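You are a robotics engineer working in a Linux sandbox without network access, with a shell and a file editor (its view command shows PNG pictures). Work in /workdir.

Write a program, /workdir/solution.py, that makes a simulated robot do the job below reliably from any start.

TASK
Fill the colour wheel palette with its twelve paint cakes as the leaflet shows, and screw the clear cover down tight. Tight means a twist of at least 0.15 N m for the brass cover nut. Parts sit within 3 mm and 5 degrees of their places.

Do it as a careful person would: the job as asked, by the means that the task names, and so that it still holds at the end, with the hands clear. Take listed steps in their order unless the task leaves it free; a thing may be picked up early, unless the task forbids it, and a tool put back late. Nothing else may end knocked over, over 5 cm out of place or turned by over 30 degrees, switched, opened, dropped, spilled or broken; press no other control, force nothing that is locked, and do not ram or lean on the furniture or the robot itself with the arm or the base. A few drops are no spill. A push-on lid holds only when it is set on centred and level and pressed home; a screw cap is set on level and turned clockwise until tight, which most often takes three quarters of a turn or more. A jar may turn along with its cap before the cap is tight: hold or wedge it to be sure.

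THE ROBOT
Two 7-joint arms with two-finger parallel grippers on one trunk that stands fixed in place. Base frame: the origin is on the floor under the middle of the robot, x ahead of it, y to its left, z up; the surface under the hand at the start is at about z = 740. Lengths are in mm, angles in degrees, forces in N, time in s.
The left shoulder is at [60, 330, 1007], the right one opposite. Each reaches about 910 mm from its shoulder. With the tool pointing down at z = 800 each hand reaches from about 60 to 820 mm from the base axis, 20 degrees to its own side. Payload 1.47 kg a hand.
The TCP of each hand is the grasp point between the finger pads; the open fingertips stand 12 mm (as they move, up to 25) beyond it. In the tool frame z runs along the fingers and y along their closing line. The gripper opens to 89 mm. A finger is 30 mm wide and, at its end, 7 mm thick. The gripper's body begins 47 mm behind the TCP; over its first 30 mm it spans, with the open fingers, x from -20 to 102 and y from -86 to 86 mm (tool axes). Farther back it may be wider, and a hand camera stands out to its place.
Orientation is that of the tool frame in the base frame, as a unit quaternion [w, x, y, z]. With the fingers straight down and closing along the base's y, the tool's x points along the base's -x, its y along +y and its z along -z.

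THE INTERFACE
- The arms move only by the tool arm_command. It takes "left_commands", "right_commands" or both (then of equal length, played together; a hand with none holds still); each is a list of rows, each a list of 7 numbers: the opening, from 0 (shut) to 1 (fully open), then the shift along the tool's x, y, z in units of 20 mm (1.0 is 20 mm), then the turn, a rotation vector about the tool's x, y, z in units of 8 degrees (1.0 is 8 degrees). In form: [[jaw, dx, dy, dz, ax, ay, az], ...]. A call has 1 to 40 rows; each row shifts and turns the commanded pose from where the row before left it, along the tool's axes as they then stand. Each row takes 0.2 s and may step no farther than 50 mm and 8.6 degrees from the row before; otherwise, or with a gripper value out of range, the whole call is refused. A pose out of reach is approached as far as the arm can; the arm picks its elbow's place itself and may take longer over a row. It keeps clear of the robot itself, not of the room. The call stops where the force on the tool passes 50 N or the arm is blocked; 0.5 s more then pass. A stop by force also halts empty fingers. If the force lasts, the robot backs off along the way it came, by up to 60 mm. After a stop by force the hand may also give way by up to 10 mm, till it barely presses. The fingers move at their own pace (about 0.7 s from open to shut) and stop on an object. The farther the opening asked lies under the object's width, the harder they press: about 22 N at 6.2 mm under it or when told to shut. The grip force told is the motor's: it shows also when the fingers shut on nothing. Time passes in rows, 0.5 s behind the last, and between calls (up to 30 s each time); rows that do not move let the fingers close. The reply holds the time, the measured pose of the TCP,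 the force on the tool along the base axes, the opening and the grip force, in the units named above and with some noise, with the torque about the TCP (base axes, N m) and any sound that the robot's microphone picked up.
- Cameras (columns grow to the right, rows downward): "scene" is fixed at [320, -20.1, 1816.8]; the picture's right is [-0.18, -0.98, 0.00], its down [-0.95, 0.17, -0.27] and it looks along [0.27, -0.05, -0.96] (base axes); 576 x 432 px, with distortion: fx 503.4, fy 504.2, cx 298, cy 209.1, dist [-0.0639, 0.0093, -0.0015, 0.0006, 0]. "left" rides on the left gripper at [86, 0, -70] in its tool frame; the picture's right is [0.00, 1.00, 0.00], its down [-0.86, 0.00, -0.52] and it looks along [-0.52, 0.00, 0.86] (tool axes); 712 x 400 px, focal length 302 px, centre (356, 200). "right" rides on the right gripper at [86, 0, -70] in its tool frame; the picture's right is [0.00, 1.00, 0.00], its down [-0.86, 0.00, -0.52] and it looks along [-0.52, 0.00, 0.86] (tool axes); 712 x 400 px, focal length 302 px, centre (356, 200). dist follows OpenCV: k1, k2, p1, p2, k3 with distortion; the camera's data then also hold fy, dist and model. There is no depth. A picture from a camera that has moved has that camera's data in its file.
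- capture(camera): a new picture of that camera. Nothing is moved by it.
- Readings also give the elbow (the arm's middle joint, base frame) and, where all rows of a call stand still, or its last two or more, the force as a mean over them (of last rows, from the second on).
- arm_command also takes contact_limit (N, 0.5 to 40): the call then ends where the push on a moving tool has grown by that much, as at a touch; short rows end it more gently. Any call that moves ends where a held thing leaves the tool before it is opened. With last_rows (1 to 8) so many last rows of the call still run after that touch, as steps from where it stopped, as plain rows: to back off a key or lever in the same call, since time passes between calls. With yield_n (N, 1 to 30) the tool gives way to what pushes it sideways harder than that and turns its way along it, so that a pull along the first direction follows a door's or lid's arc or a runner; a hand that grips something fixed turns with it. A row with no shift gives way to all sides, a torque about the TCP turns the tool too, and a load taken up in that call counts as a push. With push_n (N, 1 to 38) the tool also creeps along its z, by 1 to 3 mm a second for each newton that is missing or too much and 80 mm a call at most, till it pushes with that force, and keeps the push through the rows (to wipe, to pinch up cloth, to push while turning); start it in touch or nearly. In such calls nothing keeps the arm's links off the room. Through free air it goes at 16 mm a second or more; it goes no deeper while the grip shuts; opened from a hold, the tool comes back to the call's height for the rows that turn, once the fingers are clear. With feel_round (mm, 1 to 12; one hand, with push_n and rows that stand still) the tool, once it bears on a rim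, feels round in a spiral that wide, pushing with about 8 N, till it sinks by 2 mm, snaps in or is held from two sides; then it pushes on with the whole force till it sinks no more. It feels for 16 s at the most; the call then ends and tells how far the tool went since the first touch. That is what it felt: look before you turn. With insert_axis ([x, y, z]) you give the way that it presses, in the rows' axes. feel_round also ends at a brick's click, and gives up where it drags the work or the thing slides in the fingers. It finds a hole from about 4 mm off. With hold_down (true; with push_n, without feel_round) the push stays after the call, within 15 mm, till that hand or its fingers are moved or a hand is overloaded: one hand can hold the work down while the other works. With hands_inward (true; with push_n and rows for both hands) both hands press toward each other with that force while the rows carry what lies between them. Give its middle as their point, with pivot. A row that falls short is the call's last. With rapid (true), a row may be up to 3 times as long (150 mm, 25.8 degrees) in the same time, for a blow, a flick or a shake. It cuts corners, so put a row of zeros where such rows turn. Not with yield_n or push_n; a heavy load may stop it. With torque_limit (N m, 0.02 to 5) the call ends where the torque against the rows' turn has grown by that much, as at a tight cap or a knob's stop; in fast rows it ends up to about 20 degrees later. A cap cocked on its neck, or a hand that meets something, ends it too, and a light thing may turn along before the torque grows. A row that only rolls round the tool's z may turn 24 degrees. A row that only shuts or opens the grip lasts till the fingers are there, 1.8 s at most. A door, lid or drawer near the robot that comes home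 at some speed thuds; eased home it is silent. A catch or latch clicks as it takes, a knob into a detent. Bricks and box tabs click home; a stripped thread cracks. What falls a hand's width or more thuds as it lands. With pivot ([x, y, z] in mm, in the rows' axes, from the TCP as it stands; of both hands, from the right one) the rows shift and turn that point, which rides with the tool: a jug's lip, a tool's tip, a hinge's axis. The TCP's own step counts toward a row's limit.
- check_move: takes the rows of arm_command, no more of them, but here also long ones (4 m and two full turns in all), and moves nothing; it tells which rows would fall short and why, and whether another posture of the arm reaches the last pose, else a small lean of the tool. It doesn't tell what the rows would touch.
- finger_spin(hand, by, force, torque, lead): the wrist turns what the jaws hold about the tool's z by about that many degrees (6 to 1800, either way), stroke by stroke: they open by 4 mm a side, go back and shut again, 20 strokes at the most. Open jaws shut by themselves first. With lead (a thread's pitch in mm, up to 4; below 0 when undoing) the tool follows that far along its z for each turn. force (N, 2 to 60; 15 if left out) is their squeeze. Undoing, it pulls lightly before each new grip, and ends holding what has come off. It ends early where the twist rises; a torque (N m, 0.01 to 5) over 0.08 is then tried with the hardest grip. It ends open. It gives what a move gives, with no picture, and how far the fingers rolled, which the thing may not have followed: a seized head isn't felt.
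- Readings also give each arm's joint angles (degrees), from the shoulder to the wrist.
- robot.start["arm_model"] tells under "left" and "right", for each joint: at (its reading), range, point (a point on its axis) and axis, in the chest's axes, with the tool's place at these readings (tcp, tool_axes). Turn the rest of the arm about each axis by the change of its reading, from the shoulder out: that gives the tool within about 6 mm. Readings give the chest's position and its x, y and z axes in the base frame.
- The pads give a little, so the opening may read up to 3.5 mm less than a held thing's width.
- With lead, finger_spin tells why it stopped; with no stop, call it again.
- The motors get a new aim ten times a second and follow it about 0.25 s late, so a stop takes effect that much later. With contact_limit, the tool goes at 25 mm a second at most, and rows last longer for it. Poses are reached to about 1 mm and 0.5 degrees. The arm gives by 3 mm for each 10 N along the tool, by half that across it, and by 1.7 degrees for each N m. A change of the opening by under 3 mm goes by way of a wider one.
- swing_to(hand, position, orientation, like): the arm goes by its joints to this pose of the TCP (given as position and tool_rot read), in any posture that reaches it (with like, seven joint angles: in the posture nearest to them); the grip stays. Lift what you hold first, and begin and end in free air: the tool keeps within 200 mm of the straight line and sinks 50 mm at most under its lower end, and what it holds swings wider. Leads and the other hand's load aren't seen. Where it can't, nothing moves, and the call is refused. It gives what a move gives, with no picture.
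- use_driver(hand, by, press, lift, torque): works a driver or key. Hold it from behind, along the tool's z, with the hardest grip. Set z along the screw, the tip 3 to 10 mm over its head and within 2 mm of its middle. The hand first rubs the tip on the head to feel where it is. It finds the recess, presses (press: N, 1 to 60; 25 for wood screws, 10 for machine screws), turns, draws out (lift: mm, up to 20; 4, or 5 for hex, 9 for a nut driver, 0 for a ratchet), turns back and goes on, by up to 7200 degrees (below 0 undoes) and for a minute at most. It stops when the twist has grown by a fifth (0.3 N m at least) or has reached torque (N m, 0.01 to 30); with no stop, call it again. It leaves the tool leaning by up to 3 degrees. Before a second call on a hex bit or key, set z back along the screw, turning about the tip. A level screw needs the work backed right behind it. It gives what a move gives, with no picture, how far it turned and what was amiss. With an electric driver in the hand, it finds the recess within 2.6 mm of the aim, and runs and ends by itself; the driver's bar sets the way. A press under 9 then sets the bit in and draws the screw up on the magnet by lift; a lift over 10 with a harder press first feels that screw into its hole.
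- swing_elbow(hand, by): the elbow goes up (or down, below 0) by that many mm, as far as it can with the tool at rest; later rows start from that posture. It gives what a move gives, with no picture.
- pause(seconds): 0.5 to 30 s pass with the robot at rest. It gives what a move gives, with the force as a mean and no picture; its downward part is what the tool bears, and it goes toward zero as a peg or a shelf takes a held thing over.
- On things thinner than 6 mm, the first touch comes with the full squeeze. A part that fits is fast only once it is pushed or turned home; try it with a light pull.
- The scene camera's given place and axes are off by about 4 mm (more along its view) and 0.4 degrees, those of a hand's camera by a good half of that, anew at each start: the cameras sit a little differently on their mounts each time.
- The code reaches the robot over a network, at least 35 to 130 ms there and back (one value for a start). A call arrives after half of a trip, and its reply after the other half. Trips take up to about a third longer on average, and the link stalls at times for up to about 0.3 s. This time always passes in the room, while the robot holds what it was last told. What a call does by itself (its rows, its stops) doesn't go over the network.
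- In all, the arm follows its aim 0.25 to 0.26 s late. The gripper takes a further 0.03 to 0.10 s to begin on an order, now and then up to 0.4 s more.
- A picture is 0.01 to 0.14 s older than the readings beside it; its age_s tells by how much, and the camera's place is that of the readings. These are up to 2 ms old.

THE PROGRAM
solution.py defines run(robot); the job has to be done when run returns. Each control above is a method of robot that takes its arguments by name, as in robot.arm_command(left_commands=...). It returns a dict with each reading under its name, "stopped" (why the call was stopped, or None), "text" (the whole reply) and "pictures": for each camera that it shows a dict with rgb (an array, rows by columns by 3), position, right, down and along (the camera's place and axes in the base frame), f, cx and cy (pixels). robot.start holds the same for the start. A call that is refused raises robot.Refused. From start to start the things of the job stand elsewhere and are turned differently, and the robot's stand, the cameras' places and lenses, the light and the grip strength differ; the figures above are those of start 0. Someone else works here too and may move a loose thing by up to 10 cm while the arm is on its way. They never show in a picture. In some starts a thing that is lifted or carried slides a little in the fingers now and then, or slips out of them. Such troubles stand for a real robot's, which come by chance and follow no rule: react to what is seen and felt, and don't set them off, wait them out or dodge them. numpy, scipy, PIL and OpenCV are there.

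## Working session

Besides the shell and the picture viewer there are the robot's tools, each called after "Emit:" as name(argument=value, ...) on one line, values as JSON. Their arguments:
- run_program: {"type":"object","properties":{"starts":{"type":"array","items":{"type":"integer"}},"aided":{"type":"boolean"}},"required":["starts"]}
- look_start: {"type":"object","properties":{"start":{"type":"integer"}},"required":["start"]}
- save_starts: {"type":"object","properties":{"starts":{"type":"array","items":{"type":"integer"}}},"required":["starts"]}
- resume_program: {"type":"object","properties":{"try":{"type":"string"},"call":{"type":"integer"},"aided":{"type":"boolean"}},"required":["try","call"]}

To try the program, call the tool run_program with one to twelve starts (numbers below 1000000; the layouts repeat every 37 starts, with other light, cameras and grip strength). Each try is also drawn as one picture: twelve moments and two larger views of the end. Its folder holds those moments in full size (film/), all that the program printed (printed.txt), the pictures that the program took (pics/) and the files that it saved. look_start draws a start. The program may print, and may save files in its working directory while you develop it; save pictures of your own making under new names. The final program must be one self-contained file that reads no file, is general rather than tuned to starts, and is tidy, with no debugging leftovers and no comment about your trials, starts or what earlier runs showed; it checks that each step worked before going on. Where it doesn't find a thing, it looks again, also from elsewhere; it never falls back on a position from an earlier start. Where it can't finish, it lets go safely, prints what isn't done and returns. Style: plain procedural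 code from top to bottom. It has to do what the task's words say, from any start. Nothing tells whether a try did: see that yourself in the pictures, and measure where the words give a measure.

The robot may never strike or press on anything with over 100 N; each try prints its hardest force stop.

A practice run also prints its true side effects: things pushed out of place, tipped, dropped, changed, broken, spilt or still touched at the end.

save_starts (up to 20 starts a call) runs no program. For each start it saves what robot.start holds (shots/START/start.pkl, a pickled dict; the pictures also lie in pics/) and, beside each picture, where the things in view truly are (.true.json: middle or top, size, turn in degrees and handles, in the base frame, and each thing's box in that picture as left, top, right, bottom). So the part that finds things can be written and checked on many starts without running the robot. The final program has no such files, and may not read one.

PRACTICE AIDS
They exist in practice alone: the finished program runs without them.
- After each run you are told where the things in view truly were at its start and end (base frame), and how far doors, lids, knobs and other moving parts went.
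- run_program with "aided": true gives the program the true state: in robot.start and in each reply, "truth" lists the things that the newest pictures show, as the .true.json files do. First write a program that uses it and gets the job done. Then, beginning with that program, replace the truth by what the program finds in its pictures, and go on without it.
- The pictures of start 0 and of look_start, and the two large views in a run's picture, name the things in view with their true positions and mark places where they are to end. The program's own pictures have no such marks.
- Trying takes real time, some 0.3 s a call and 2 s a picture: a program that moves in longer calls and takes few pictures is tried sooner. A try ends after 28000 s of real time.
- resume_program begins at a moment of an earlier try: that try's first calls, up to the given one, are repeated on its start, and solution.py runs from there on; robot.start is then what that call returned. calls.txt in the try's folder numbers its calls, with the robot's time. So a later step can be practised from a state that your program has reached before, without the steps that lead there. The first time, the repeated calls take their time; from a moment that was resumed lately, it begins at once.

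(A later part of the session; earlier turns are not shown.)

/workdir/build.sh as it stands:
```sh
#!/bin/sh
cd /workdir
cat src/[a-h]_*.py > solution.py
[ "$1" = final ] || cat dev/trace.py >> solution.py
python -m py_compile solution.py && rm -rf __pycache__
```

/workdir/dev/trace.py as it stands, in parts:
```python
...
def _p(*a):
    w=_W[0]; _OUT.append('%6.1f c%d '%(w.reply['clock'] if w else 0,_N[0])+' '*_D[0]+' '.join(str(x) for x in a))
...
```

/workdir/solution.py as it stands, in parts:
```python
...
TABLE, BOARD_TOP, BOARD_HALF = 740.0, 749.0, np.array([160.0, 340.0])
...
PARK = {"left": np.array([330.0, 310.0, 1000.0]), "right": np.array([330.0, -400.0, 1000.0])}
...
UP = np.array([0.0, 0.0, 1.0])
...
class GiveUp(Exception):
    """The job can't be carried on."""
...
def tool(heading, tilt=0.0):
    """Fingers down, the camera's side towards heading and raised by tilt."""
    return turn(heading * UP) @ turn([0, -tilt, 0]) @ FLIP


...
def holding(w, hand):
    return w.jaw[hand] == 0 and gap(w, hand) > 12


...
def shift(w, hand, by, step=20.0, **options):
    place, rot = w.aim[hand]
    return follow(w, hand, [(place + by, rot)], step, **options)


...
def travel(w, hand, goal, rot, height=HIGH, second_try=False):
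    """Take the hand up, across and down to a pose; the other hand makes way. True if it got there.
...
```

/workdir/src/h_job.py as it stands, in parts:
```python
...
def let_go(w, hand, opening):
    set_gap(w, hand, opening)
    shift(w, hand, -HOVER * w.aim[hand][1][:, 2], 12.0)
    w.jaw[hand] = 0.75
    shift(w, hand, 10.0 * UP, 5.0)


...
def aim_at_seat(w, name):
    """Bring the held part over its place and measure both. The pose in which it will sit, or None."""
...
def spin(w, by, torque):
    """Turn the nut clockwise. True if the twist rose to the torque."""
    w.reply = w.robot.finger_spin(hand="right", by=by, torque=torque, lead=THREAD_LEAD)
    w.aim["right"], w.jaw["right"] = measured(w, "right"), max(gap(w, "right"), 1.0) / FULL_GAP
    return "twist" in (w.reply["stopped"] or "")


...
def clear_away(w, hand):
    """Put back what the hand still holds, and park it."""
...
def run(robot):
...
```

```bash
cd /workdir && sed -n 810,1245p solution.py
```

```text
    return cover_outline if name == "cover" else drum(size_of(name))


def heights_of(name):
    return HEIGHTS["cake" if name in CAKES else name]


def seat_of(w, name):
    """The pose in which a part belongs."""
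    local = heights_of(name)[2] * UP
    if name in CAKES:
        local[:2] = well_centre(CAKES.index(name))[:2]
    return pose(w.palette.centre + w.palette.rot @ local, w.palette.rot)


def parts(w):
    """The poses of all parts that are known, loose or seated."""
    return {**w.things, **{name: seat_of(w, name) for name in w.seated}}


def board_inset(w, points):
    """How far points lie inside the board's outline; below 0 outside it."""
    local = np.abs((points - w.board.centre)[..., :2] @ w.board.rot[:2, :2]) - BOARD_HALF
    return -(length(np.maximum(local, 0)) + np.minimum(local.max(-1), 0))


def off_board(w, point):
    """The level direction that leads from the board across its nearest edge."""
    return unit(board_inset(w, point - np.eye(3)) - board_inset(w, point + np.eye(3)))


def on_palette(w, points, margin=0.0):
    return length(points[..., :2] - w.palette.centre[:2]) < DISC_RADIUS + margin


def ground(w, points, margin=0.0):
    """Height of table or board under points, which count as margin mm wide."""
    return np.where(board_inset(w, points) > -margin, BOARD_TOP, TABLE)


def floor(w, points, margin=0.0):
    """The same, with the palette and the rims of its wells, or its cover."""
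    away, axis = (points - w.palette.centre)[..., :2], w.palette.rot[:, 2]
    rims = np.abs(length(away) - WELL_CIRCLE) < WELL_OUTER + margin
    top = w.palette.centre[2] - away @ axis[:2] / axis[2]
    top = top + (HUB_HEIGHT + COVER_PLATE if "cover" in w.seated else WELL_HEIGHT * rims)
    return np.where(on_palette(w, points, margin), top, ground(w, points, margin))


def from_column(points, centre, radius, top):
    """Distance from points to an upright column."""
    d = np.stack([length(points[..., :2] - centre[:2]) - radius, points[..., 2] - top], -1)
    return length(np.maximum(d, 0)) + np.minimum(d.max(-1), 0)


def room(w, points, but):
    """Distance from points to the nearest thing other than the named one."""
    middle = w.palette.centre
    columns = [(middle, HUB_RADIUS, middle[2] + HUB_HEIGHT), (middle, 3.0, middle[2] + STUD_HEIGHT)]
    for name, thing in parts(w).items():
        if name != but:
            (radius, half, _), leaning = size_of(name), thing.rot[2, 2] < 0.98
            columns.append((thing.centre, radius + 3 * leaning, thing.centre[2] + half + 5 * leaning))
            if name == "cover":
                columns.append((thing.centre, COVER_RADIUS, thing.centre[2] - half + COVER_PLATE))
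    x, y, z = np.moveaxis(points - w.leaflet, -1, 0)
    leaflet = np.maximum(0.86 * (LEAFLET_LEAN * z - x), np.abs(y) - LEAFLET_HALF)
    wall = w.board.centre[1] + WALL - points[..., 1]
    return np.min([from_column(points, *column) for column in columns] + [leaflet, wall], axis=0)


def hand_points(opening):
    """Points on the fingers, and on the rest of the hand, in the tool's axes."""
    fingers = [[x, side * (opening / 2 + y), z] for side in (-1, 1) for x in (-15, -5, 5, 15)
               for y, z in ((0, TIP), (7, TIP), (7, TIP - 9), (14, TIP - 20), (16, TIP - 34))]
    body = [[x, side * y, z] for side in (-1, 1) for x in (-20, 20)
            for y, z in ((opening / 2 + 32, -22), (opening / 2 + 44, -47), (35, -47), (0, -47))]
    body += [[x, y, z] for x, z in ((60, -47), (104, -47), (112, -95)) for y in (-26, 0, 26)]
    body += [[r * x, r * y, z] for x, y, _ in level(45.0 * np.arange(8))
             for r, z in ((40, -80), (45, -110), (50, -150), (55, -190), (60, -250))]
    return np.array(fingers, float), np.array(body, float)


def hand_cost(w, hand, place, rot, opening, but):
    """Cost of working at a tool pose: strain on the arm, and too little room round the hand."""
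    parked = PARK[OTHER[hand]][:2] + [40.0, 0.0]
    if min(length(p[:2] - parked) for p in (place, place - WRIST_LENGTH * rot[:, 2])) < 250:
        return np.inf
    cost = max(strain(w, hand, place, rot), strain(w, hand, place - HOVER * rot[:, 2], rot))
    if cost == np.inf:
        return cost
    fingers, body = (place + p @ rot.T for p in hand_points(opening))
    clear = min(room(w, fingers, but).min(), room(w, body, but).min() - 4, (body[:, 2] - floor(w, body, 5)).min() - 4)
    stud = (w.palette.centre + STUD_HEIGHT * UP - place) @ rot
    if stud[2] < -47:
        clear = min(clear, length(stud[:2]) - np.interp(-stud[2], [47, 80, 250], [45, 55, 75]))
    return cost + 1.5 * max(0.0, 12.0 - clear) + 25.0 * max(0.0, 2.0 - clear)


def cheapest(w, options, name):
    """Of options with a cost of their own, the one that is best together with the hand's cost."""
    best = None
    for option in sorted(options, key=lambda o: o.cost):
        if best and option.cost > best.cost:
            break
        option.cost += hand_cost(w, option.hand, option.place, option.rot, option.opening, name)
        if option.cost < (best.cost if best else 250.0):
            best = option
    return best


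def lean_of(axis):
    """Angle of an axis, in the tool's axes, about the closing line; above 0 towards the camera."""
    return (np.degrees(np.arctan2(axis[0], -axis[2])) + 130) % 360 - 130


def grasp_rotations(name, axis):
    """Tool orientations that close across the axis, or on the two ends of a lying cake."""
    rotations = [frame_about(-axis, level(a)) for a in range(0, 360, 10) if axis[2] > 0.7]
    if name in CAKES and abs(axis[2]) < 0.2:
        rotations += [frame_about(-UP, side * np.cross(axis, UP)) for side in (-1, 1)]
    downs = [-UP] + [np.sin(np.radians(t)) * level(a) - np.cos(np.radians(t)) * UP
                     for t in (8, 16, 24, 32, 40, 47) for a in range(0, 360, 12)]
    return rotations + [frame_about(down, side * axis) for down in downs for side in (-1, 1)
                        if abs(down @ axis) < 0.995]


def plan_grasp(w, name, like=None):
    """The best way to take a part, or None; with like, the best of those close to that grasp.
    A grasp is final if the right hand can seat the part without setting it down first."""
    thing, (radius, half, _), options = w.things[name], size_of(name), []
    for rot in grasp_rotations(name, thing.rot[:, 2]):
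        by_ends = abs(thing.rot[:, 2] @ rot[:, 1]) > 0.9
        lean, width = (90.0, 2 * half) if by_ends else (lean_of(thing.rot[:, 2] @ rot), 2 * radius)
        straight = abs(lean) < (SEATING_LEAN - 1 if name in CAKES else 1.0)
        if (like and length(turn_between(like.rot, rot)) > 18) or (name == "cover" and not straight):
            continue
        depth = TIP - (6.5 if not straight else 0.0 if name in CAKES else 2.5)
        place, opening = thing.centre - rot @ [-4.0 if lean > 50 else 0.0, 0.0, depth], width + 18.0 - 4.0 * by_ends
        tips = [[x, y * side, TIP] for x in (-15, 0, 15) for y in (width / 2, opening / 2 + 7) for side in (-1, 1)]
        points = place + tips @ rot.T
        short = max(0.0, (floor(w, points, 3) + 2.2 - points[:, 2]).max())
        cost = 0.25 * angle_between(rot[:, 2], -UP) + 0.5 * short + 8.0 * max(0.0, depth - short * rot[2, 2] - TIP)
        cost += 0.4 * abs(np.degrees(np.arcsin(rot[2, 1]))) + 0.4 * abs(lean) * straight + 40.0 * by_ends
        cost += np.interp(lean, [-130, -52, -48, -15, 60, 93, 97, 230], [90, 50, 10, 0, 0, 10, 30, 110])
        for hand in [like.hand] if like else OTHER:
            final = straight and hand == "right"
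            fault = sum(length(turn_between(g.rot, rot)) < 25 for g in w.failed if g.hand == hand)
            roll = compass(rot[:, 0] @ turn(compass(place - SHOULDER[hand]) * UP))
            extra = 22.0 * (not final) + 4.0 * (hand == "left") + 15.0 * fault + 0.02 * abs(roll)
            options.append(Record(hand=hand, place=place + short * UP, rot=rot, width=width, opening=opening,
                                  final=final, cost=cost + extra))
    return cheapest(w, options, name)


def plan_set_down(w, hand, name, tried):
    """The best way to stand a held part upright on a free spot that the right hand reaches."""
    radius, (start, start_rot), held = size_of(name)[0], w.aim[hand], w.held
    wide = COVER_RADIUS if name == "cover" else radius
    spots = grid(330, 740, -560, 220, 15.0).reshape(-1, 3)
    spots[:, 2] = ground(w, spots)
    free = np.minimum(room(w, spots, name), length((spots - w.palette.centre)[:, :2]) - DISC_RADIUS) - wide
    far = length((spots - SHOULDER["right"])[:, :2])
    costs = (0.02 * length(spots - start) + 0.02 * length(spots - w.palette.centre) + 0.6 * np.maximum(38 - free, 0)
             + 0.1 * np.maximum(np.abs(far - 520) - 120, 0))
    fine = (free > 12) & (np.abs(board_inset(w, spots)) > wide + 18) & (far < 690)
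    fine &= length((spots - PARK["left"])[:, :2] - [40.0, 0.0]) > 262
    for spot in tried:
        fine &= length((spots - spot)[:, :2]) > 45
    lean, options = 0.0 if abs(held.rot[1, 2]) > 0.9 else lean_of(held.rot[:, 2]), []
    for tilt in {np.clip(lean + change, -24.0, 62.0) for change in (0, -12, -24, 12)}:
        rest = min(abs(lean - tilt), 45.0)
        for heading in range(0, 360, 15):
            rot = tool(heading, tilt)
            cost = 0.4 * rest + 2.0 * max(0.0, rest - 28) + 0.15 * abs(tilt)
            cost += 0.04 * length(turn_between(start_rot, rot))
            centre = underside(size_of(name), rot @ held.rot[:, 2]) * UP
            options += [Record(hand=hand, place=spots[k] + centre - rot @ held.centre, rot=rot, spot=spots[k],
                               opening=2 * radius + 18.0, cost=cost + costs[k])
                        for k in np.flatnonzero(fine)[np.argsort(costs[fine])[:80]]]
    return cheapest(w, options, name)


def plan_seating(w, name, like=None):
    """The best tool pose for the held part to sit in its place, or None; with like, at that heading."""
    seat, axis, options = seat_of(w, name), w.held.rot[:, 2], []
    too_deep = ([0, 0, TIP] - w.held.centre) @ -axis > 3.5 and name in CAKES
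    if too_deep or angle_between(axis, -UP) > (SEATING_LEAN if name in CAKES else 4.0):
        return None
    for heading in [like.heading] if like else range(0, 360, 10):
        rot = aligning(tool(heading) @ axis, seat.rot[:, 2]) @ tool(heading)
        roll = posture("right", seat.centre, rot)[0][6] - w.reply["right_joint angles"][6]
        options.append(Record(hand="right", place=seat.centre - rot @ w.held.centre, rot=rot, heading=heading,
                              opening=2 * size_of(name)[0] + 8.0, cost=0.02 * abs(roll)))
    return cheapest(w, options, name)


def palette_cost(w, centres):
    """How badly the palette would stand: wells out of the right hand's reach, or apt to tip."""
    far = length((centres - SHOULDER["right"])[..., :2])
    return np.maximum(np.abs(far - 505.0) - 122.0, 0) + 0.7 * np.maximum(45.0 - np.abs(board_inset(w, centres)), 0)


def plan_slide(w):
    """A short slide that leaves the palette standing better, or None."""
    now = w.palette.centre
    centres = now + around(40, 2.0).reshape(-1, 3)
    costs = palette_cost(w, centres) + 0.05 * length(centres - now)
    costs[length((centres - w.palette_home)[:, :2]) > 40] = np.inf
    costs[board_inset(w, centres) * board_inset(w, now) < 0] = np.inf
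    for name, thing in w.things.items():
        needed = DISC_RADIUS + (COVER_RADIUS if name == "cover" else 16.0) + 6.0
        for t in (0.3, 0.6, 1.0):
            costs[length((now + t * (centres - now) - thing.centre)[:, :2])
                  < min(needed, length((now - thing.centre)[:2]))] = np.inf
    return centres[costs.argmin()] - now if costs.min() < palette_cost(w, now) - 5.0 else None


# ---------------------------------------------------------------- keeping track of things

def survey(w, attempt):
    """Views of the whole work place; each attempt looks from other places."""
    aside = (0.0, 60.0, 30.0)[attempt % 3]
    return [look_from(w, hand, [x, y + aside, 996.0 - tilt], tool(0, tilt)) for hand, x, y, tilt in SURVEY]


def look_over(w, hand, spot):
    """Views of a spot from above and from either side."""
    views = []
    for aside in ([-85.0, -75.0], [-15.0, 75.0]):
        place = np.array([*(spot[:2] + aside), 930.0])
        place[1] = np.clip(place[1], *((-20.0, 330.0) if hand == "left" else (-600.0, 130.0)))
        place = easy_place(w, hand, place)
        wanted = 26 + np.degrees(np.arctan2(spot[0] - place[0] - 55, 280))
        tilt = min(range(-10, 46, 5), key=lambda t: 0.2 * abs(t - wanted) + strain(w, hand, place, tool(0, t)))
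        views.append(look_from(w, hand, place, tool(0, tilt)))
    return views


def palette_now(w):
    """The palette's outline with what it holds by now."""
    empty = [i for i, name in enumerate(CAKES) if name not in w.seated]
    tops = [circle(well_centre(i) + (HEIGHTS["cake"][2] + CAKE[1] - WELL_HEIGHT) * UP, CAKE[0], 20)
            for i in range(12) if i not in empty]
    rows = np.vstack([palette_outline(empty)(UP)] + tops)
    if "cover" in w.seated:
        rows = np.vstack(tops + [circle((HUB_HEIGHT + COVER_PLATE) * UP, COVER_RADIUS, 72),
                                 circle((HUB_HEIGHT + 2 * KNOB[1]) * UP, KNOB[0], 28)])
    return lambda eye: rows


def measure_palette(w, mount=None):
    """Fit the palette from four sides and give the views, or None if it isn't there.
    The same views can tell how the camera sits on the right hand."""
    bearing, views = compass(w.palette.centre - SHOULDER["right"]), []
    for roll, tilt in ((-135, -5), (-45, 25), (45, 25), (135, -5)):
        rot = tool(bearing + roll, tilt)
        eye = w.palette.centre - 215 * rot @ CAMERA_AXES[:, 2]
        views.append(look_from(w, "right", eye - rot @ CAMERA_PLACE, rot))
    at = fit(views, palette_now(w), w.palette, [5, 5, 3, 2, 2, 3], (9, 7, 5, 3, 2, 1.5, 1.5), mount=mount)
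    if at.support < 0.25:
        return None
    w.palette = at
    return views


def palette_stands(w, view):
    """Whether a close view shows the palette about where it was; small shifts are taken over."""
    shape, small, (centre, rot) = palette_now(w), [halved(view)], (w.palette.centre, w.palette.rot)
    shifted = max((best_shift(small, shape, pose(centre, rot @ turn(a * UP)), around(10, 1.0), 100)
                   for a in (-4, -2, 0, 2, 4)), key=lambda at: at.score)
    at = max((fit([view], shape, start, [2, 2, 0.01, 0.01, 0.01, 1.5], (5, 3, 2, 1.5), rot)
              for start in (w.palette, shifted)), key=lambda at: at.support)
    if at.support > 0.32:
        w.palette = at
    return at.support > 0.32


def search_palette(w):
    """Find the palette anew. Gives views of it."""
    x, y, _ = w.palette.centre
    for aside in ([0, 0, 0], [-60, 50, 0], [40, -60, 0]):
        views = look_over(w, "right", w.palette.centre + aside)
        found = find_palette(w, views, (x - 130, x + 130, y - 130, y + 130))
        if found:
            w.palette = found
            views = views if holding(w, "right") else measure_palette(w)
            if views:
                return views
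    raise GiveUp("the palette can't be found")


def colour_cost(albedo, name):
    """How unlike the named part's a colour is, in tint and in brightness."""
    a, b = (np.log(c + 0.15 * c.max() + 0.01) for c in (albedo, np.array(ALBEDO[name])))
    tint = a - b - (a - b).mean()
    return tint @ tint / 0.25 ** 2, ((a.max() - b.max()) / 0.55) ** 2


def name_drums(w, found, fell_from=None):
    """Give the loose parts' names to what was found, by colour, shape and last known place."""
    names = [name for name in CAKES + ["nut"] if name not in w.seated]
    costs, poses = np.full((len(names), len(found) + len(names)), 9.0), {}
    for k, cake in enumerate(found):
        albedo, nut = albedo_of(w, cake.views, cake), drum_guesses(w, cake.views, NUT, cake.centre, 6)[0]
        nut.views = cake.views
        if cake.rot[2, 2] < 0.2:
            away = off_board(w, cake.centre) if fell_from is None else cake.centre - fell_from
            cake.rot = frame_about(cake.rot[:, 2] * (1 if cake.rot[:2, 2] @ away[:2] > 0 else -1), UP)
        for i, name in enumerate(names):
            at, other = (nut, cake) if name == "nut" else (cake, nut)
            cost = 99.0 if albedo is None else min(sum(colour_cost(albedo, name)), 4.0 if name == "nut" else 99.0)
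            cost += 40 * max(0.0, 0.55 - at.score) + np.clip(60 * (other.score - at.score), 0, 7)
            if name in w.things:
                moved = length((at.centre - w.things[name].centre)[:2])
                cost += 99.0 if moved > 45 else moved / 10 - 2
            if at.score < 0.55 and sum(length((at.centre - spot)[:2]) < 12 for spot in w.vacant) > 1:
                cost = 99.0
            costs[i, k], poses[i, k] = cost, at
    for i, k in zip(*optimize.linear_sum_assignment(costs)):
        if k < len(found) and costs[i, k] < 9.0:
            w.things[names[i]] = poses[i, k]


def search(w, name, near=None, fell=False):
    """Find a part that is not where it was: first round the place it was near, then everywhere."""
    w.things.pop(name, None)
    if fell and name in CAKES:
        w.top_signs[name] = 0.0
    for attempt in range(near is None or len(w.vacant) > 2, 4):
        if attempt == 0:
            views, reach = look_over(w, "left" if near[1] > 130 else "right", near), 190.0
        else:
            views, reach = survey(w, attempt + len(w.vacant)), 1000.0
        middle = w.board.centre if attempt else near
        if name == "cover":
            x, y, _ = middle
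            found = find_cover(w, views, AREA if attempt else (x - 140, x + 140, y - 140, y + 140))
            if found:
                w.things[name] = found
        else:
            name_drums(w, find_drums(w, views, middle, reach, True), near if fell else None)
        if name in w.things:
            return
    raise GiveUp(f"the {name} part can't be found")


def look_aside(w, hand, name, centre):
    """A second look at a place, with the hand turned round it."""
    place, rot = w.aim[hand]
    poses = [(centre + turn(a * UP) @ (place - centre) + 5 * UP, turn(a * UP) @ rot) for a in (-44, 44)]
    travel(w, hand, *min(poses, key=lambda p: hand_cost(w, hand, *p, 67.0, name)))
    return look(w, hand)


def check_way_up(w, name, view, at):
    """Add up the signs that a standing cake shows its top; if they are against it, turn its pose over."""
    w.top_signs[name] += top_look(view, at)
    if -0.5 < w.top_signs[name] < 2 * SURE_OF_TOP:
        second = look_aside(w, view.hand, name, at.centre)
        w.top_signs[name] += top_look(second, refine_drum(w, [second, view], CAKE, at))
    if w.top_signs[name] < 0:
        at.rot = at.rot @ FLIP


def inspect(w, name, view):
    """Measure a part again from close by. False if it isn't there."""
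    last, size, small = w.things[name], size_of(name), halved(view)
    if name == "cover":
        guess = best_shift([small], cover_outline, last, around(14, 2.0), 100)
        at = fit([view], cover_outline, guess, [3, 3, 2, 2, 2, 0.01], (7, 5, 3, 2))
        at.score = score_of([small], cover_outline, at)
    else:
        guesses = drum_guesses(w, [small] + last.views[:2], size, last.centre, 8)
        at = max((refine_drum(w, [view] + last.views, size, guess)
                  for guess in guesses[:4 if uneven(w, last.centre) else 1]), key=lambda at: at.support)
        if name in CAKES and abs(at.rot[2, 2]) < 0.2 and at.rot[:2, 2] @ last.rot[:2, 2] < 0:
            at.rot = at.rot @ FLIP
        at.score = score_of([small], drum(size), at) - blemish(w, [view], size, at)
        at.views = [small] + last.views[:1]
    if at.score < 0.4:
        w.vacant.append(last.centre)
        return False
    if name in CAKES and at.rot[2, 2] > 0.97 and not uneven(w, at.centre):
        check_way_up(w, name, view, at)
    elif name in CAKES and at.rot[2, 2] < 0.2:
        w.top_signs[name] = 0.0
    w.things[name] = at
    return True


def in_hand(w, name, view):
    """Measure where the held part sits in the tool's axes; it may have slid down or turned between the pads."""
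    shape, slides = shape_of(name), grid(-8, 8, -6, 12, 1.0)[..., [0, 2, 1]]
    last = pose(view.place + view.rot @ w.held.centre, view.rot @ w.held.rot)
    best = fit([view], shape, last, [0.5, 0.2, 0.4, 0.2, 1.0, 0.01], (3, 2, 1.5), view.rot)
    best.support += 0.15
    for swivel in (0, -5, 5, -10, 10, -16, 16, -22, 22, -30, 30, -38, 38, -47, 47, -56, 56, -66, 66, -78, 78, 90):
        start = pose(last.centre, turn(swivel * view.rot[:, 1]) @ last.rot)
        scores = score_map([view], shape, start, slides @ view.rot.T, 25) - 0.008 * length(slides * [2, 1, 1])
        start.centre += view.rot @ slides.reshape(-1, 3)[scores.argmax()]
        at = fit([view], shape, start, [1, 0.2, 3, 0.2, 3, 0.01], (5, 3, 2, 1.5), view.rot)
        at.support -= 0.001 * abs(swivel) + 0.005 * length((at.centre - last.centre) * [3, 3, 1])
        best = max(best, at, key=lambda p: p.support)
    if best.support > 0.25:
        w.held = pose((best.centre - view.place) @ view.rot, view.rot.T @ best.rot)


def sits(w, name, views):
    """How well views bear out that a part is in its place, from 0 to 1; the nut anywhere on its thread."""
    (_, slides, ends), seat = heights_of(name), seat_of(w, name)
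    shape, supports = drum(CAKE_IN_WELL) if name in CAKES else shape_of(name), [0.0]
    for height in np.arange(0.0, slides - ends + 0.1, 2.0):
        start = pose(seat.centre + height * seat.rot[:, 2], seat.rot)
        at = fit(views, shape, start, [1, 1, 1.5, 4, 4, 0.01], (4, 3, 2, 1.5), seat.rot)
        if length(at.centre - start.centre) < 2.8 and length(turn_between(seat.rot, at.rot)) < 9:
            supports.append(at.support - blemish(w, views, size_of(name), start))
    if name not in CAKES:
        return max(supports)
    cocked = [pose(seat.centre + seat.rot @ (2.8 * UP + 1.3 * level(a)), seat.rot @ turn(15 * level(a + 90)))
              for a in range(0, 360, 45)]
    rival = max(fit(views, shape, at, [0.7, 0.7, 0.7, 1.5, 1.5, 0.01], (4, 3, 2, 1.5)).support for at in cocked)
    return max(supports) - 2 * max(0.0, rival - max(supports) - 0.05)


def check_seat(w, name):
    """Whether the part that was just let go sits in its place; in doubt, the hand looks from a second side."""
    views = [look(w, "right")]
    if not palette_stands(w, views[0]):
        return sits(w, name, search_palette(w)) > SITS
    support = sits(w, name, views)
    if 0.1 < support < 0.65:
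        support = sits(w, name, views + [look_aside(w, "right", name, seat_of(w, name).centre)])
    return support > SITS
```

```bash
cd /workdir && sed -n 1245,1515p solution.py
```

```text
# ---------------------------------------------------------------- the steps

def set_up(w):
    """Find everything, and learn from the palette how the cameras sit on the hands."""
    for attempt in range(3):
        views = survey(w, attempt)
        w.palette = find_palette(w, views, (300, 800, -450, 200)) if find_board(w, views) else None
        if w.palette:
            find_leaflet(w, views)
            if measure_palette(w, w.mount["right"]):
                break
            w.mount["right"][:] = 0
    else:
        raise GiveUp("the board with the palette can't be found")
    left = [view for view in views if view.hand == "left"]
    left.append(look_from(w, "left", raised(w.palette.centre + [20, 170, 0], 900.0), tool(0)))
    fit(left, palette_now(w), w.palette, [0.01] * 6, (9, 7, 5, 3, 2, 1.5, 1.5), mount=w.mount["left"])
    for view in views:
        mount_camera(view, w.mount[view.hand])
    w.board = fit([view for view in views if view.hand == "right"], board_outline, w.board,
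                  [5, 5, 0.01, 0.01, 0.01, 1], (5, 3, 2))
    w.palette_home = w.palette.centre
    cover = find_cover(w, views, AREA)
    if cover:
        w.things["cover"] = cover
    name_drums(w, find_drums(w, views, w.board.centre, 1000.0, False))


def slide_palette(w):
    """Draw the palette by its hub to where it stands firm and every well is within reach."""
    way = plan_slide(w)
    if way is None:
        return
    place = w.palette.centre + 28.0 * UP
    rot = min((tool(heading) for heading in range(0, 360, 10)),
              key=lambda rot: strain(w, "right", place, rot) + 10 * abs(rot[:, 0] @ unit(way)))
    w.jaw["right"] = 52.0 / FULL_GAP
    if not travel(w, "right", raised(place, HIGH), rot) or not palette_stands(w, look(w, "right")):
        search_palette(w)
        return
    place = w.palette.centre + 28.0 * UP
    if (home_in(w, "right", place + 55 * UP, rot, 1.5)
            and follow(w, "right", [(place, rot)], 5.0, contact_limit=8)):
        set_gap(w, "right", 0.0)
        shift(w, "right", way, 4.0, contact_limit=25)
        set_gap(w, "right", 52.0)
        w.palette.centre = w.palette.centre + (measured(w, "right")[0] - place) * [1, 1, 0]
    if not measure_palette(w):
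        search_palette(w)


def take(w, name):
    """Pick a part up. The hand that has it, or None."""
    grasp = plan_grasp(w, name)
    if grasp is None:
        search(w, name, w.things[name].centre)
        return None
    hand = grasp.hand
    w.jaw[hand] = 0.75
    if not travel(w, hand, grasp.place - HOVER * grasp.rot[:, 2], grasp.rot):
        w.failed.append(grasp)
        return None
    if not inspect(w, name, look(w, hand)):
        w.failed.append(grasp)
        search(w, name, w.things[name].centre)
        return None
    thing, close = w.things[name], plan_grasp(w, name, grasp)
    if close is None or close.cost > grasp.cost + 15:
        return None
    w.jaw[hand] = close.opening / FULL_GAP
    above = close.place - 22.0 * close.rot[:, 2]
    if home_in(w, hand, above, close.rot, 1.5) and home_in(w, hand, close.place, close.rot, 1.5, contact_limit=8):
        set_gap(w, hand, 0.0)
        if abs(gap(w, hand) - close.width + 0.5) < 2.5:
            place, rot = measured(w, hand)
            axis = thing.rot[:, 2] @ rot
            w.held = pose((thing.centre - place) @ rot * [1, 0, 1],
                          turn([90, 0, 0] if abs(axis[1]) > 0.9 else [0, -lean_of(axis), 0]) @ FLIP)
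            del w.things[name]
            w.vacant, w.taken_at = [], close
            shift(w, hand, (max(LOW, place[2] + 35) - place[2]) * UP, 12.0)
            return hand
        set_gap(w, hand, close.opening)
    w.failed.append(close)
    follow(w, hand, [(above, close.rot)])
    search(w, name, thing.centre)
    return None


def let_go(w, hand, opening):
    set_gap(w, hand, opening)
    shift(w, hand, -HOVER * w.aim[hand][1][:, 2], 12.0)
    w.jaw[hand] = 0.75
    shift(w, hand, 10.0 * UP, 5.0)


def set_down(w, hand, name):
    """Stand the held part on a free spot, as upright as the hand allows, unless it slips out on the way."""
    tried = []
    while holding(w, hand):
        in_hand(w, name, look(w, hand))
        plan = plan_set_down(w, hand, name, tried)
        if plan is None or len(tried) > 4:
            raise GiveUp(f"there is no room to set the {name} part down")
        tried.append(plan.spot)
        if not travel(w, hand, plan.place + 32.0 * UP, plan.rot, HIGH if name == "cover" else LOW):
            continue
        shift(w, hand, -42.0 * UP, 3.0, contact_limit=4)
        place, rot = measured(w, hand)
        if holding(w, hand) and place[2] < plan.place[2] + 12:
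            axis = rot @ w.held.rot[:, 2]
            at = resting(w, size_of(name), place + rot @ w.held.centre, UP if axis[2] > 0.6 else unit(axis * [1, 1, 0]))
            at.views, w.things[name], w.failed = [], at, []
            let_go(w, hand, plan.opening)
            if not inspect(w, name, look(w, hand)):
                search(w, name, at.centre, True)
            return
        shift(w, hand, 25.0 * UP, 8.0)


def aim_at_seat(w, name):
    """Bring the held part over its place and measure both. The pose in which it will sit, or None."""
    meets, _, ends = heights_of(name)
    for _ in range(3):
        plan = plan_seating(w, name)
        if plan is None or not travel(w, "right", plan.place + (meets - ends + 24) * w.palette.rot[:, 2], plan.rot,
                                      LOW if name in CAKES else HIGH):
            return None
        view = look(w, "right")
        if not holding(w, "right"):
            return None
        in_hand(w, name, view)
        if palette_stands(w, view):
            closer = plan_seating(w, name, plan)
            if closer is None or length(closer.place - plan.place) < 12:
                return closer
        else:
            search_palette(w)
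    return None


def put_in(w, name):
    """Lower the part in the right hand into its well or onto the stud. True once it is down."""
    meets, slides, ends = heights_of(name)
    for _ in range(3):
        plan, axis = aim_at_seat(w, name), w.palette.rot[:, 2]
        if plan is None:
            return False
        for clear, within in ((8.0, 1.0), (2.5, 0.35)):
            home_in(w, "right", plan.place + (meets - ends + clear) * axis, plan.rot, within, contact_limit=5)
            if not holding(w, "right"):
                return False
        shift(w, "right", (slides - meets - 4) * axis, 2.5, contact_limit=7 if name in CAKES else 5)
        for feel in (True, False):
            if not holding(w, "right"):
                return False
            if (measured(w, "right")[0] - plan.place) @ axis + ends < slides + 2.8:
                return True
            if feel:
                send(w, "right", [[0.0] * 7] * 3, push_n=5, feel_round=3, insert_axis=(-axis @ plan.rot).tolist())
                w.aim["right"] = measured(w, "right")
        shift(w, "right", ((plan.place - measured(w, "right")[0]) @ axis + meets - ends + 8) * axis, 5.0)
    return False


def spin(w, by, torque):
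    """Turn the nut clockwise. True if the twist rose to the torque."""
    w.reply = w.robot.finger_spin(hand="right", by=by, torque=torque, lead=THREAD_LEAD)
    w.aim["right"], w.jaw["right"] = measured(w, "right"), max(gap(w, "right"), 1.0) / FULL_GAP
    return "twist" in (w.reply["stopped"] or "")


def screw_down(w):
    """Run the nut down gently, then tighten it a little at a time. True if it is tight."""
    for _ in range(5):
        if spin(w, 720, 0.07):
            return any(spin(w, 30, share * TWIST) for share in (1.0, 1.0, 1.0, 0.8))
        if w.reply["stopped"]:
            break
    return False


def tighten(w):
    """Take hold of the nut on its stud again for as long as it isn't tight."""
    for _ in range(3):
        if w.tight:
            return
        w.held = pose([0.0, 0.0, TIP], FLIP)
        plan, axis = plan_seating(w, "nut"), w.palette.rot[:, 2]
        w.jaw["right"] = 46.0 / FULL_GAP
        if plan is None or not travel(w, "right", plan.place + HOVER * axis, plan.rot):
            continue
        if not check_seat(w, "nut"):
            w.seated.remove("nut")
            search(w, "nut", w.palette.centre, True)
            bring_home(w, "nut")
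            continue
        plan = plan_seating(w, "nut", plan) or plan
        if (home_in(w, "right", plan.place + 22 * axis, plan.rot, 1.0)
                and home_in(w, "right", plan.place, plan.rot, 0.7, contact_limit=8)):
            w.tight = screw_down(w)
        let_go(w, "right", 46.0)


def bring_home(w, name, near=None):
    """Take a part to its place, by way of a free spot if it can't go there as it is held."""
    w.failed, w.vacant = [], []
    for _ in range(18):
        last = w.things.get(name) or (None if near is None else pose(near, np.eye(3)))
        if last and last.rot[2, 2] > 0.95 and length((last.centre - seat_of(w, name).centre)[:2]) < 12:
            if sits(w, name, measure_palette(w) or search_palette(w)) > SITS:
                break
        if name not in w.things:
            search(w, name, near, True)
            continue
        hand = take(w, name)
        if hand is None:
            continue
        right_way_up = name not in CAKES or w.top_signs[name] > SURE_OF_TOP
        if hand == "right" and holding(w, hand) and right_way_up and put_in(w, name):
            w.tight = name == "nut" and screw_down(w)
            let_go(w, hand, 2 * size_of(name)[0] + 8.0)
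            if check_seat(w, name):
                break
        set_down(w, hand, name)
        near = measured(w, hand)[0]
    else:
        raise GiveUp(f"the {name} part won't go to its place")
    w.things.pop(name, None)
    w.seated.append(name)


def check_wells(w):
    """Look the full palette over from four sides before it is covered, and mend what is amiss."""
    views = measure_palette(w) or search_palette(w)
    amiss = [name for name in CAKES if sits(w, name, views) < SITS]
    w.seated = [name for name in w.seated if name not in amiss]
    for name in amiss:
        bring_home(w, name, seat_of(w, name).centre)


def clear_away(w, hand):
    """Put back what the hand still holds, and park it."""
    if holding(w, hand):
        travel(w, hand, w.taken_at.place + 30.0 * UP, w.taken_at.rot)
        shift(w, hand, (TABLE + 10.0 - w.aim[hand][0][2]) * UP, 3.0, contact_limit=4)
        let_go(w, hand, w.taken_at.opening)
    travel(w, hand, PARK[hand], tool(0))


def run(robot):
    w = Record(robot=robot, reply=robot.start, jaw={hand: 1.0 for hand in OTHER},
               mount={hand: np.zeros(6) for hand in OTHER}, leaflet=np.array([790.0, 0.0, TABLE]),
               things={}, seated=[], top_signs=dict.fromkeys(CAKES, 0.4), failed=[], vacant=[], tight=False)
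    w.aim = {hand: measured(w, hand) for hand in OTHER}
    try:
        set_up(w)
        slide_palette(w)
        for name in CAKES:
            bring_home(w, name)
        check_wells(w)
        bring_home(w, "cover")
        bring_home(w, "nut")
        tighten(w)
    except (GiveUp, robot.Refused) as reason:
        print("Stopped:", reason)
    for hand in sorted(OTHER, key=lambda hand: not holding(w, hand)):
        clear_away(w, hand)
    missing = [name for name in CAKES + ["cover", "nut"] if name not in w.seated]
    print("Not in place: " + ", ".join(missing) if missing else "Done." if w.tight else "The nut isn't tight.")
```

```bash
cd /workdir && cat dev/trace.py && cat dev/drop.py && grep -n "final" src/*.py
```

```text
# ======== development tracing ========
import pickle as _pk, time as _tm, traceback as _tb
np.set_printoptions(precision=1,suppress=True,linewidth=200)
_L=[];_T={};_D=[0];_W=[None]
def _key(n): return n.split()[0] if 'cake' in n else 'nut' if 'nut' in n else 'cover' if 'cover' in n else 'palette' if 'palette' in n else 'board' if 'board' in n else 'leaflet'
_OUT=[]
def _p(*a):
    w=_W[0]; _OUT.append('%6.1f c%d '%(w.reply['clock'] if w else 0,_N[0])+' '*_D[0]+' '.join(str(x) for x in a))
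_N=[0];_E=[(0,0)]
class _R:
    def __init__(s,r): s.r=r; s.start=r.start; s.Refused=r.Refused
    def __getattr__(s,n):
        f=getattr(s.r,n)
        def g(**k):
            _N[0]+=1; r=f(**k)
            if 'left_elbow' in r and r['left_elbow'][1]>_E[0][0]: _E[0]=(r['left_elbow'][1],_N[0])
            for t in r.get('truth') or []: _T[_key(t['name'])]=t
            if n=='capture': _L.append(dict(pic={a:(cv2.imencode('.png',np.asarray(b))[1] if a=='rgb' else b) for a,b in r['pictures'][k['camera']].items()},hand=k['camera'],truth=r.get('truth'),place=measured(_W[0],k['camera'])[0],gap=gap(_W[0],k['camera']),call=_N[0]))
            elif n=='finger_spin' or 'feel_round' in k or (r.get('stopped') and 'as much as was asked' not in r['stopped']):
                h=k.get('hand') or ('left' if 'left_commands' in k else 'right')
                _p('!',n,{a:b for a,b in k.items() if 'commands' not in a and a not in('like','orientation','insert_axis')},np.array(r[h+'_position']),r[h+'_finger_gap'],r.get('fingers rolled',''),(r.get('stopped') or '')[:110])
            elif k.get('contact_limit') in (5,7) and r.get('stopped'): _p('touch',np.array(r['right_position']),np.array(r['right_ft_force']))
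            elif n=='swing_to': _p('swing',k['hand'],np.array(r[k['hand']+'_joint angles']).round())
            for l in r.get('text','').split('\n'):
                if 'sound' in l or 'microphone' in l or 'heard' in l: _p('!!',l[:120])
            return r
        return g
_look=look
def look(w,hand):
    v=_look(w,hand); v.id=len(_L)-1; return v
def _tr(n):
    t=_T.get(n); return '' if t is None else 'true %s t%d'%(np.array(t['centre']),t['tilt'])
def _ps(at): return '%s t%.0f>%.0f'%(at.centre,angle_between(at.rot[:,2],UP),compass(at.rot[:,2]))+(' s%.2f'%at.score if hasattr(at,'score') else '')
def _state(w):
    d={k:v for k,v in vars(w).items() if k not in('robot','reply','things')}
    d['things']={n:Record(**{**vars(t),'views':[(v.id,v.f<200) for v in getattr(t,'views',[])]}) for n,t in w.things.items()}
    return _pk.dumps(d)
_EV=[];_F=[None]
_fit=fit
def fit(*a,**k):
    r=_fit(*a,**k); _F[0]=r; return r
def _wrap(name,after=None,before=None,keep=False):
    f=globals()[name]
    def g(w,*a,**k):
        _W[0]=w
        if before: _p(name,before(w,*a))
        if keep: _EV.append((name,[x.id if hasattr(x,'id') else [v.id for v in x] if isinstance(x,list) and x and hasattr(x[0],'id') else None if isinstance(x,list) else x for x in a],_state(w)))
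        _D[0]+=1;t=_tm.process_time()
        try: r=f(w,*a,**k)
        finally: _D[0]-=1
        s=after(w,r,*a) if after else None
        if s is not None: _p(name,s,'[%.0fs]'%(_tm.process_time()-t) if _tm.process_time()-t>3 else '')
        return r
    globals()[name]=g
def _g(g): return None if g is None else '%s %s h%.0f t%.0f cost%.0f %s'%(g.hand,g.place.round(),compass(g.rot[:,0]),angle_between(g.rot[:,2],-UP),g.cost,getattr(g,'final',''))
_wrap('set_up',lambda w,r:'%s %s\n'%(w.mount,w.leaflet)+'\n'.join('     %s %s %s'%(n,_ps(t),_tr(n)) for n,t in w.things.items()))
_wrap('measure_palette',lambda w,r,*a:'%s %s yaw %.1f sup %.2f %s'%(bool(r),_ps(w.palette),compass(w.palette.rot[:,0]),_F[0].support,_tr('palette')))
_wrap('palette_stands',lambda w,r,v:'#%d %s %s yaw %.1f sup %.2f'%(v.id,r,w.palette.centre,compass(w.palette.rot[:,0]),w.palette.support if r else _F[0].support),keep=True)
_tl=top_look
def top_look(v,at):
    r=_tl(v,at)
    if r<.1: _p('top_look %.2f'%r)
    return r
_wrap('search_palette',before=lambda w:'')
_wrap('plan_slide',lambda w,r:str(r))
_wrap('bring_home',before=lambda w,n,*a:'===== '+n)
_wrap('search',lambda w,r,n,*a:'-> %s %s'%(_ps(w.things[n]),_tr(n)),lambda w,n,*a:'%s %s from #%d'%(n,a,len(_L)),keep=True)
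_wrap('plan_grasp',lambda w,r,*a:str(_g(r)) if len(a)==1 or r is None else None)
_wrap('plan_set_down',lambda w,r,*a:str(_g(r)))
_wrap('inspect',lambda w,r,n,v:'#%d %s %s %s'%(v.id,r,_ps(w.things[n] if r else _F[0]),_tr(n)),keep=True)
def _th(w,n,v):
    t=_T.get(n); return '' if t is None else 'true %s t%d'%((np.array(t['centre'])-v.place)@v.rot,t['tilt'])
_wrap('in_hand',lambda w,r,n,v:'#%d -> %s lean %.1f sup %.2f %s'%(v.id,w.held.centre,lean_of(w.held.rot[:,2]),_F[0].support,_th(w,n,v)),keep=True)
_wrap('take',lambda w,r,n:'%s gap %.1f held %s lean %.0f'%(r,gap(w,r),w.held.centre,lean_of(w.held.rot[:,2])) if r else 'None')
_wrap('travel',lambda w,r,h,goal,*a:None if r else 'FAILED %s %s at %s J%s'%(h,goal.round(),measured(w,h)[0].round(),np.round(w.reply[h+'_joint angles'])))
_wrap('put_in',lambda w,r,n:'%s %s'%(r,(measured(w,'right')[0]+measured(w,'right')[1]@w.held.centre-seat_of(w,n).centre)))
_wrap('set_down',lambda w,r,*a:str(r))
_wrap('check_seat',lambda w,r,n:str(r))
_wrap('sits',lambda w,r,n,*a:'%s n%d %.2f off %s tilt %.1f sup %.2f %s'%(n,len(a[0]),r,_F[0].centre-seat_of(w,n).centre,angle_between(_F[0].rot[:,2],w.palette.rot[:,2]),_F[0].support,_tr(n)),keep=True)
_run=run
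def run(robot):
    try: _run(_R(robot))
    except Exception: _OUT.append(_tb.format_exc()); print(_OUT[-1][-600:])
    finally:
        print('calls',_N[0],'pics',len(_L),'cpu %.0f'%_tm.process_time(),'elbow',_E[0],'wall %.0f'%(_W[0].board.centre[1]+658))
        open('trace.txt','w').write('\n'.join(_OUT)+'\n'); _pk.dump(dict(log=_L,events=_EV),open('trace.pkl','wb'))

# ---- practice only: let things fall on purpose
_rng=np.random.default_rng(SEED); _dropped=set(); _cur=[None]
_bh=bring_home
def bring_home(w,name,*a):
    _cur[0]=name; return _bh(w,name,*a)
_send=send
def send(w,hand,rows,**o):
    if not o and len(rows)>=5 and holding(w,hand) and _cur[0] not in _dropped and _rng.random()<PROB.get(_cur[0],PROB['cake']):
        _dropped.add(_cur[0]); k=int(_rng.integers(max(1,int(len(rows)*LATE)),len(rows)-1))
        _send(w,hand,[list(r) for r in rows[:k]]+[[0.6]+list(r[1:]) for r in rows[k:k+2]]+[[0.6,0,0,0,0,0,0]]*2+[[0.,0,0,0,0,0,0]]*4)
        w.aim[hand]=measured(w,hand); _p('DROP',_cur[0],hand,w.aim[hand][0]); return False
    return _send(w,hand,rows,**o)
src/f_plan.py:137:    A grasp is final if the right hand can seat the part without setting it down first."""
src/f_plan.py:154:            final = straight and hand == "right"
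src/f_plan.py:157:            extra = 22.0 * (not final) + 4.0 * (hand == "left") + 15.0 * fault + 0.02 * abs(roll)
src/f_plan.py:159:                                  final=final, cost=cost + extra))
```

```bash
cd /workdir && python - <<'E'
import re
p='src/f_plan.py'; s=open(p).read()
s=s.replace('''    A grasp is final if the right hand can seat the part without setting it down first."""''','''    A grasp costs more if the part has to be set down again before the right hand can seat it."""''')
s=s.replace('''            final = straight and hand == "right"\n''','''            detour = not straight or hand == "left"\n''')
s=s.replace('22.0 * (not final)','22.0 * detour')
s=s.replace('final=final, cost=cost + extra))','cost=cost + extra))')
open(p,'w').write(s)
p='src/h_job.py'; s=open(p).read()
old=s[s.index('def clear_away'):s.index('def run(robot)')]
new='''def clear_away(w, hand):
    """Put back what the hand still holds, and park it."""
    try:
        if holding(w, hand):
            travel(w, hand, w.taken_at.place + 30.0 * UP, w.taken_at.rot)
            shift(w, hand, (TABLE + 10.0 - w.aim[hand][0][2]) * UP, 3.0, contact_limit=4)
            let_go(w, hand, w.taken_at.opening)
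        travel(w, hand, PARK[hand], tool(0))
    except w.robot.Refused as reason:
        print(f"The {hand} hand isn't parked:", reason)


'''
s=s.replace(old,new)
open(p,'w').write(s)
E
sed -n 150,162p src/f_plan.py
cat > dev/loose.py <<'E'

# ---- practice only: leave the nut loose the first time; or give up with a part in the hand
_sd=screw_down; _first=[True]
def screw_down(w):
    if _first[0]:
        _first[0]=False; spin(w,SPIN,0.07); _p('LEFT LOOSE'); return False
    return _sd(w)
E
cat > dev/quit.py <<'E'

_pi=put_in
def put_in(w,name):
    if name==QUIT:
        aim_at_seat(w,name); raise GiveUp('test')
    return _pi(w,name)
E
./build.sh; (echo "SPIN=400"; cat dev/loose.py) >> solution.py
```

```text
        cost = 0.25 * angle_between(rot[:, 2], -UP) + 0.5 * short + 8.0 * max(0.0, depth - short * rot[2, 2] - TIP)
        cost += 0.4 * abs(np.degrees(np.arcsin(rot[2, 1]))) + 0.4 * abs(lean) * straight + 40.0 * by_ends
        cost += np.interp(lean, [-130, -52, -48, -15, 60, 93, 97, 230], [90, 50, 10, 0, 0, 10, 30, 110])
        for hand in [like.hand] if like else OTHER:
            detour = not straight or hand == "left"
            fault = sum(length(turn_between(g.rot, rot)) < 25 for g in w.failed if g.hand == hand)
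            roll = compass(rot[:, 0] @ turn(compass(place - SHOULDER[hand]) * UP))
            extra = 22.0 * detour + 4.0 * (hand == "left") + 15.0 * fault + 0.02 * abs(roll)
            options.append(Record(hand=hand, place=place + short * UP, rot=rot, width=width, opening=opening,
                                  cost=cost + extra))
    return cheapest(w, options, name)
```

Emit:
run_program(starts=[4,29], aided=true)

```text
start 4: the program ran to its end; ended at 1123 s after 660 calls; force stops 0; side effects: none; picture: runs/023_start4/film.png
truly, at the start (base frame, mm): colour wheel palette middle [656.0, -53.0, 780.0], turned 89.0 degrees; yellow paint cake middle [389.0, 96.0, 750.0], turned 44.0 degrees; orange paint cake middle [617.0, 160.0, 759.0], turned -164.0 degrees; red paint cake middle [714.0, 322.0, 750.0], turned 39.0 degrees; pink paint cake middle [615.0, 333.0, 750.0], turned 58.0 degrees; purple paint cake middle [489.0, -1.0, 750.0], turned -69.0 degrees; blue paint cake middle [611.0, 225.0, 759.0], turned -14.0 degrees; teal paint cake middle [573.0, 300.0, 753.0], turned -180.0 degrees; green paint cake middle [685.0, 253.0, 759.0], turned 53.0 degrees; brown paint cake middle [827.0, 241.0, 759.0], turned -121.0 degrees; black paint cake middle [808.0, -30.0, 759.0], turned 4.0 degrees; grey paint cake middle [857.0, 58.0, 759.0], turned 135.0 degrees; white paint cake middle [710.0, 120.0, 759.0], turned -35.0 degrees; clear palette cover middle [709.0, -396.0, 758.0], turned 149.0 degrees; brass cover nut middle [643.0, -234.0, 756.0], turned 175.0 degrees
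truly, at the end (base frame, mm): colour wheel palette middle [629.0, -64.0, 780.0], turned 89.0 degrees; yellow paint cake middle [554.0, -63.0, 768.0], turned 9.0 degrees; orange paint cake middle [565.0, -26.0, 768.0], turned -130.0 degrees; red paint cake middle [592.0, 2.0, 768.0], turned 39.0 degrees; pink paint cake middle [630.0, 11.0, 768.0], turned 38.0 degrees; purple paint cake middle [667.0, 0.0, 768.0], turned -119.0 degrees; blue paint cake middle [694.0, -27.0, 768.0], turned -99.0 degrees; teal paint cake middle [704.0, -65.0, 768.0], turned -24.0 degrees; green paint cake middle [693.0, -102.0, 768.0], turned 79.0 degrees; brown paint cake middle [665.0, -130.0, 768.0], turned -77.0 degrees; black paint cake middle [627.0, -139.0, 768.0], turned 47.0 degrees; grey paint cake middle [590.0, -128.0, 768.0], turned 107.0 degrees; white paint cake middle [563.0, -101.0, 768.0], turned 55.0 degrees; clear palette cover middle [629.0, -63.0, 789.0], turned 179.0 degrees; brass cover nut middle [629.0, -64.0, 806.0], turned 159.0 degrees
Done.
calls 660 pics 98 cpu 103 elbow (441.0, 1) wall 594

start 29: the program ran to its end; ended at 923 s after 531 calls; force stops 0; side effects: none; picture: runs/023_start29/film.png
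truly, at the start (base frame, mm): colour wheel palette middle [396.0, -89.0, 777.0], turned -104.0 degrees; yellow paint cake middle [567.0, 70.0, 759.0], turned -62.0 degrees; orange paint cake middle [645.0, 81.0, 759.0], turned 75.0 degrees; red paint cake middle [604.0, 186.0, 754.0], turned 83.0 degrees; pink paint cake middle [715.0, 82.0, 759.0], turned -95.0 degrees; purple paint cake middle [527.0, 120.0, 759.0], turned -15.0 degrees; blue paint cake middle [582.0, -128.0, 759.0], turned -44.0 degrees; teal paint cake middle [362.0, 121.0, 750.0], turned -131.0 degrees; green paint cake middle [760.0, 86.0, 759.0], turned 34.0 degrees; brown paint cake middle [748.0, -12.0, 759.0], turned 32.0 degrees; black paint cake middle [493.0, 265.0, 750.0], turned -8.0 degrees; grey paint cake middle [742.0, 154.0, 759.0], turned 98.0 degrees; white paint cake middle [732.0, -225.0, 759.0], turned -108.0 degrees; clear palette cover middle [610.0, -476.0, 758.0], turned 11.0 degrees; brass cover nut middle [361.0, -250.0, 747.0], turned -102.0 degrees; paint project board middle [610.0, -165.0, 744.0], turned -90.0 degrees
truly, at the end (base frame, mm): colour wheel palette middle [395.0, -89.0, 777.0], turned -104.0 degrees; yellow paint cake middle [468.0, -107.0, 769.0], turned -81.0 degrees; orange paint cake middle [450.0, -141.0, 768.0], turned 110.0 degrees; red paint cake middle [416.0, -161.0, 766.0], turned 13.0 degrees; pink paint cake middle [378.0, -162.0, 764.0], turned 38.0 degrees; purple paint cake middle [344.0, -143.0, 762.0], turned 54.0 degrees; blue paint cake middle [324.0, -110.0, 760.0], turned 46.0 degrees; teal paint cake middle [323.0, -71.0, 760.0], turned -91.0 degrees; green paint cake middle [342.0, -37.0, 761.0], turned 53.0 degrees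; brown paint cake middle [375.0, -17.0, 763.0], turned -152.0 degrees; black paint cake middle [414.0, -17.0, 766.0], turned -43.0 degrees; grey paint cake middle [448.0, -36.0, 768.0], turned 43.0 degrees; white paint cake middle [468.0, -69.0, 769.0], turned -48.0 degrees; clear palette cover middle [395.0, -90.0, 786.0], turned 54.0 degrees; brass cover nut middle [394.0, -89.0, 803.0], turned -107.0 degrees; paint project board middle [610.0, -165.0, 744.0], turned -90.0 degrees
Done.
calls 531 pics 80 cpu 76 elbow (352.6, 4) wall 493
```

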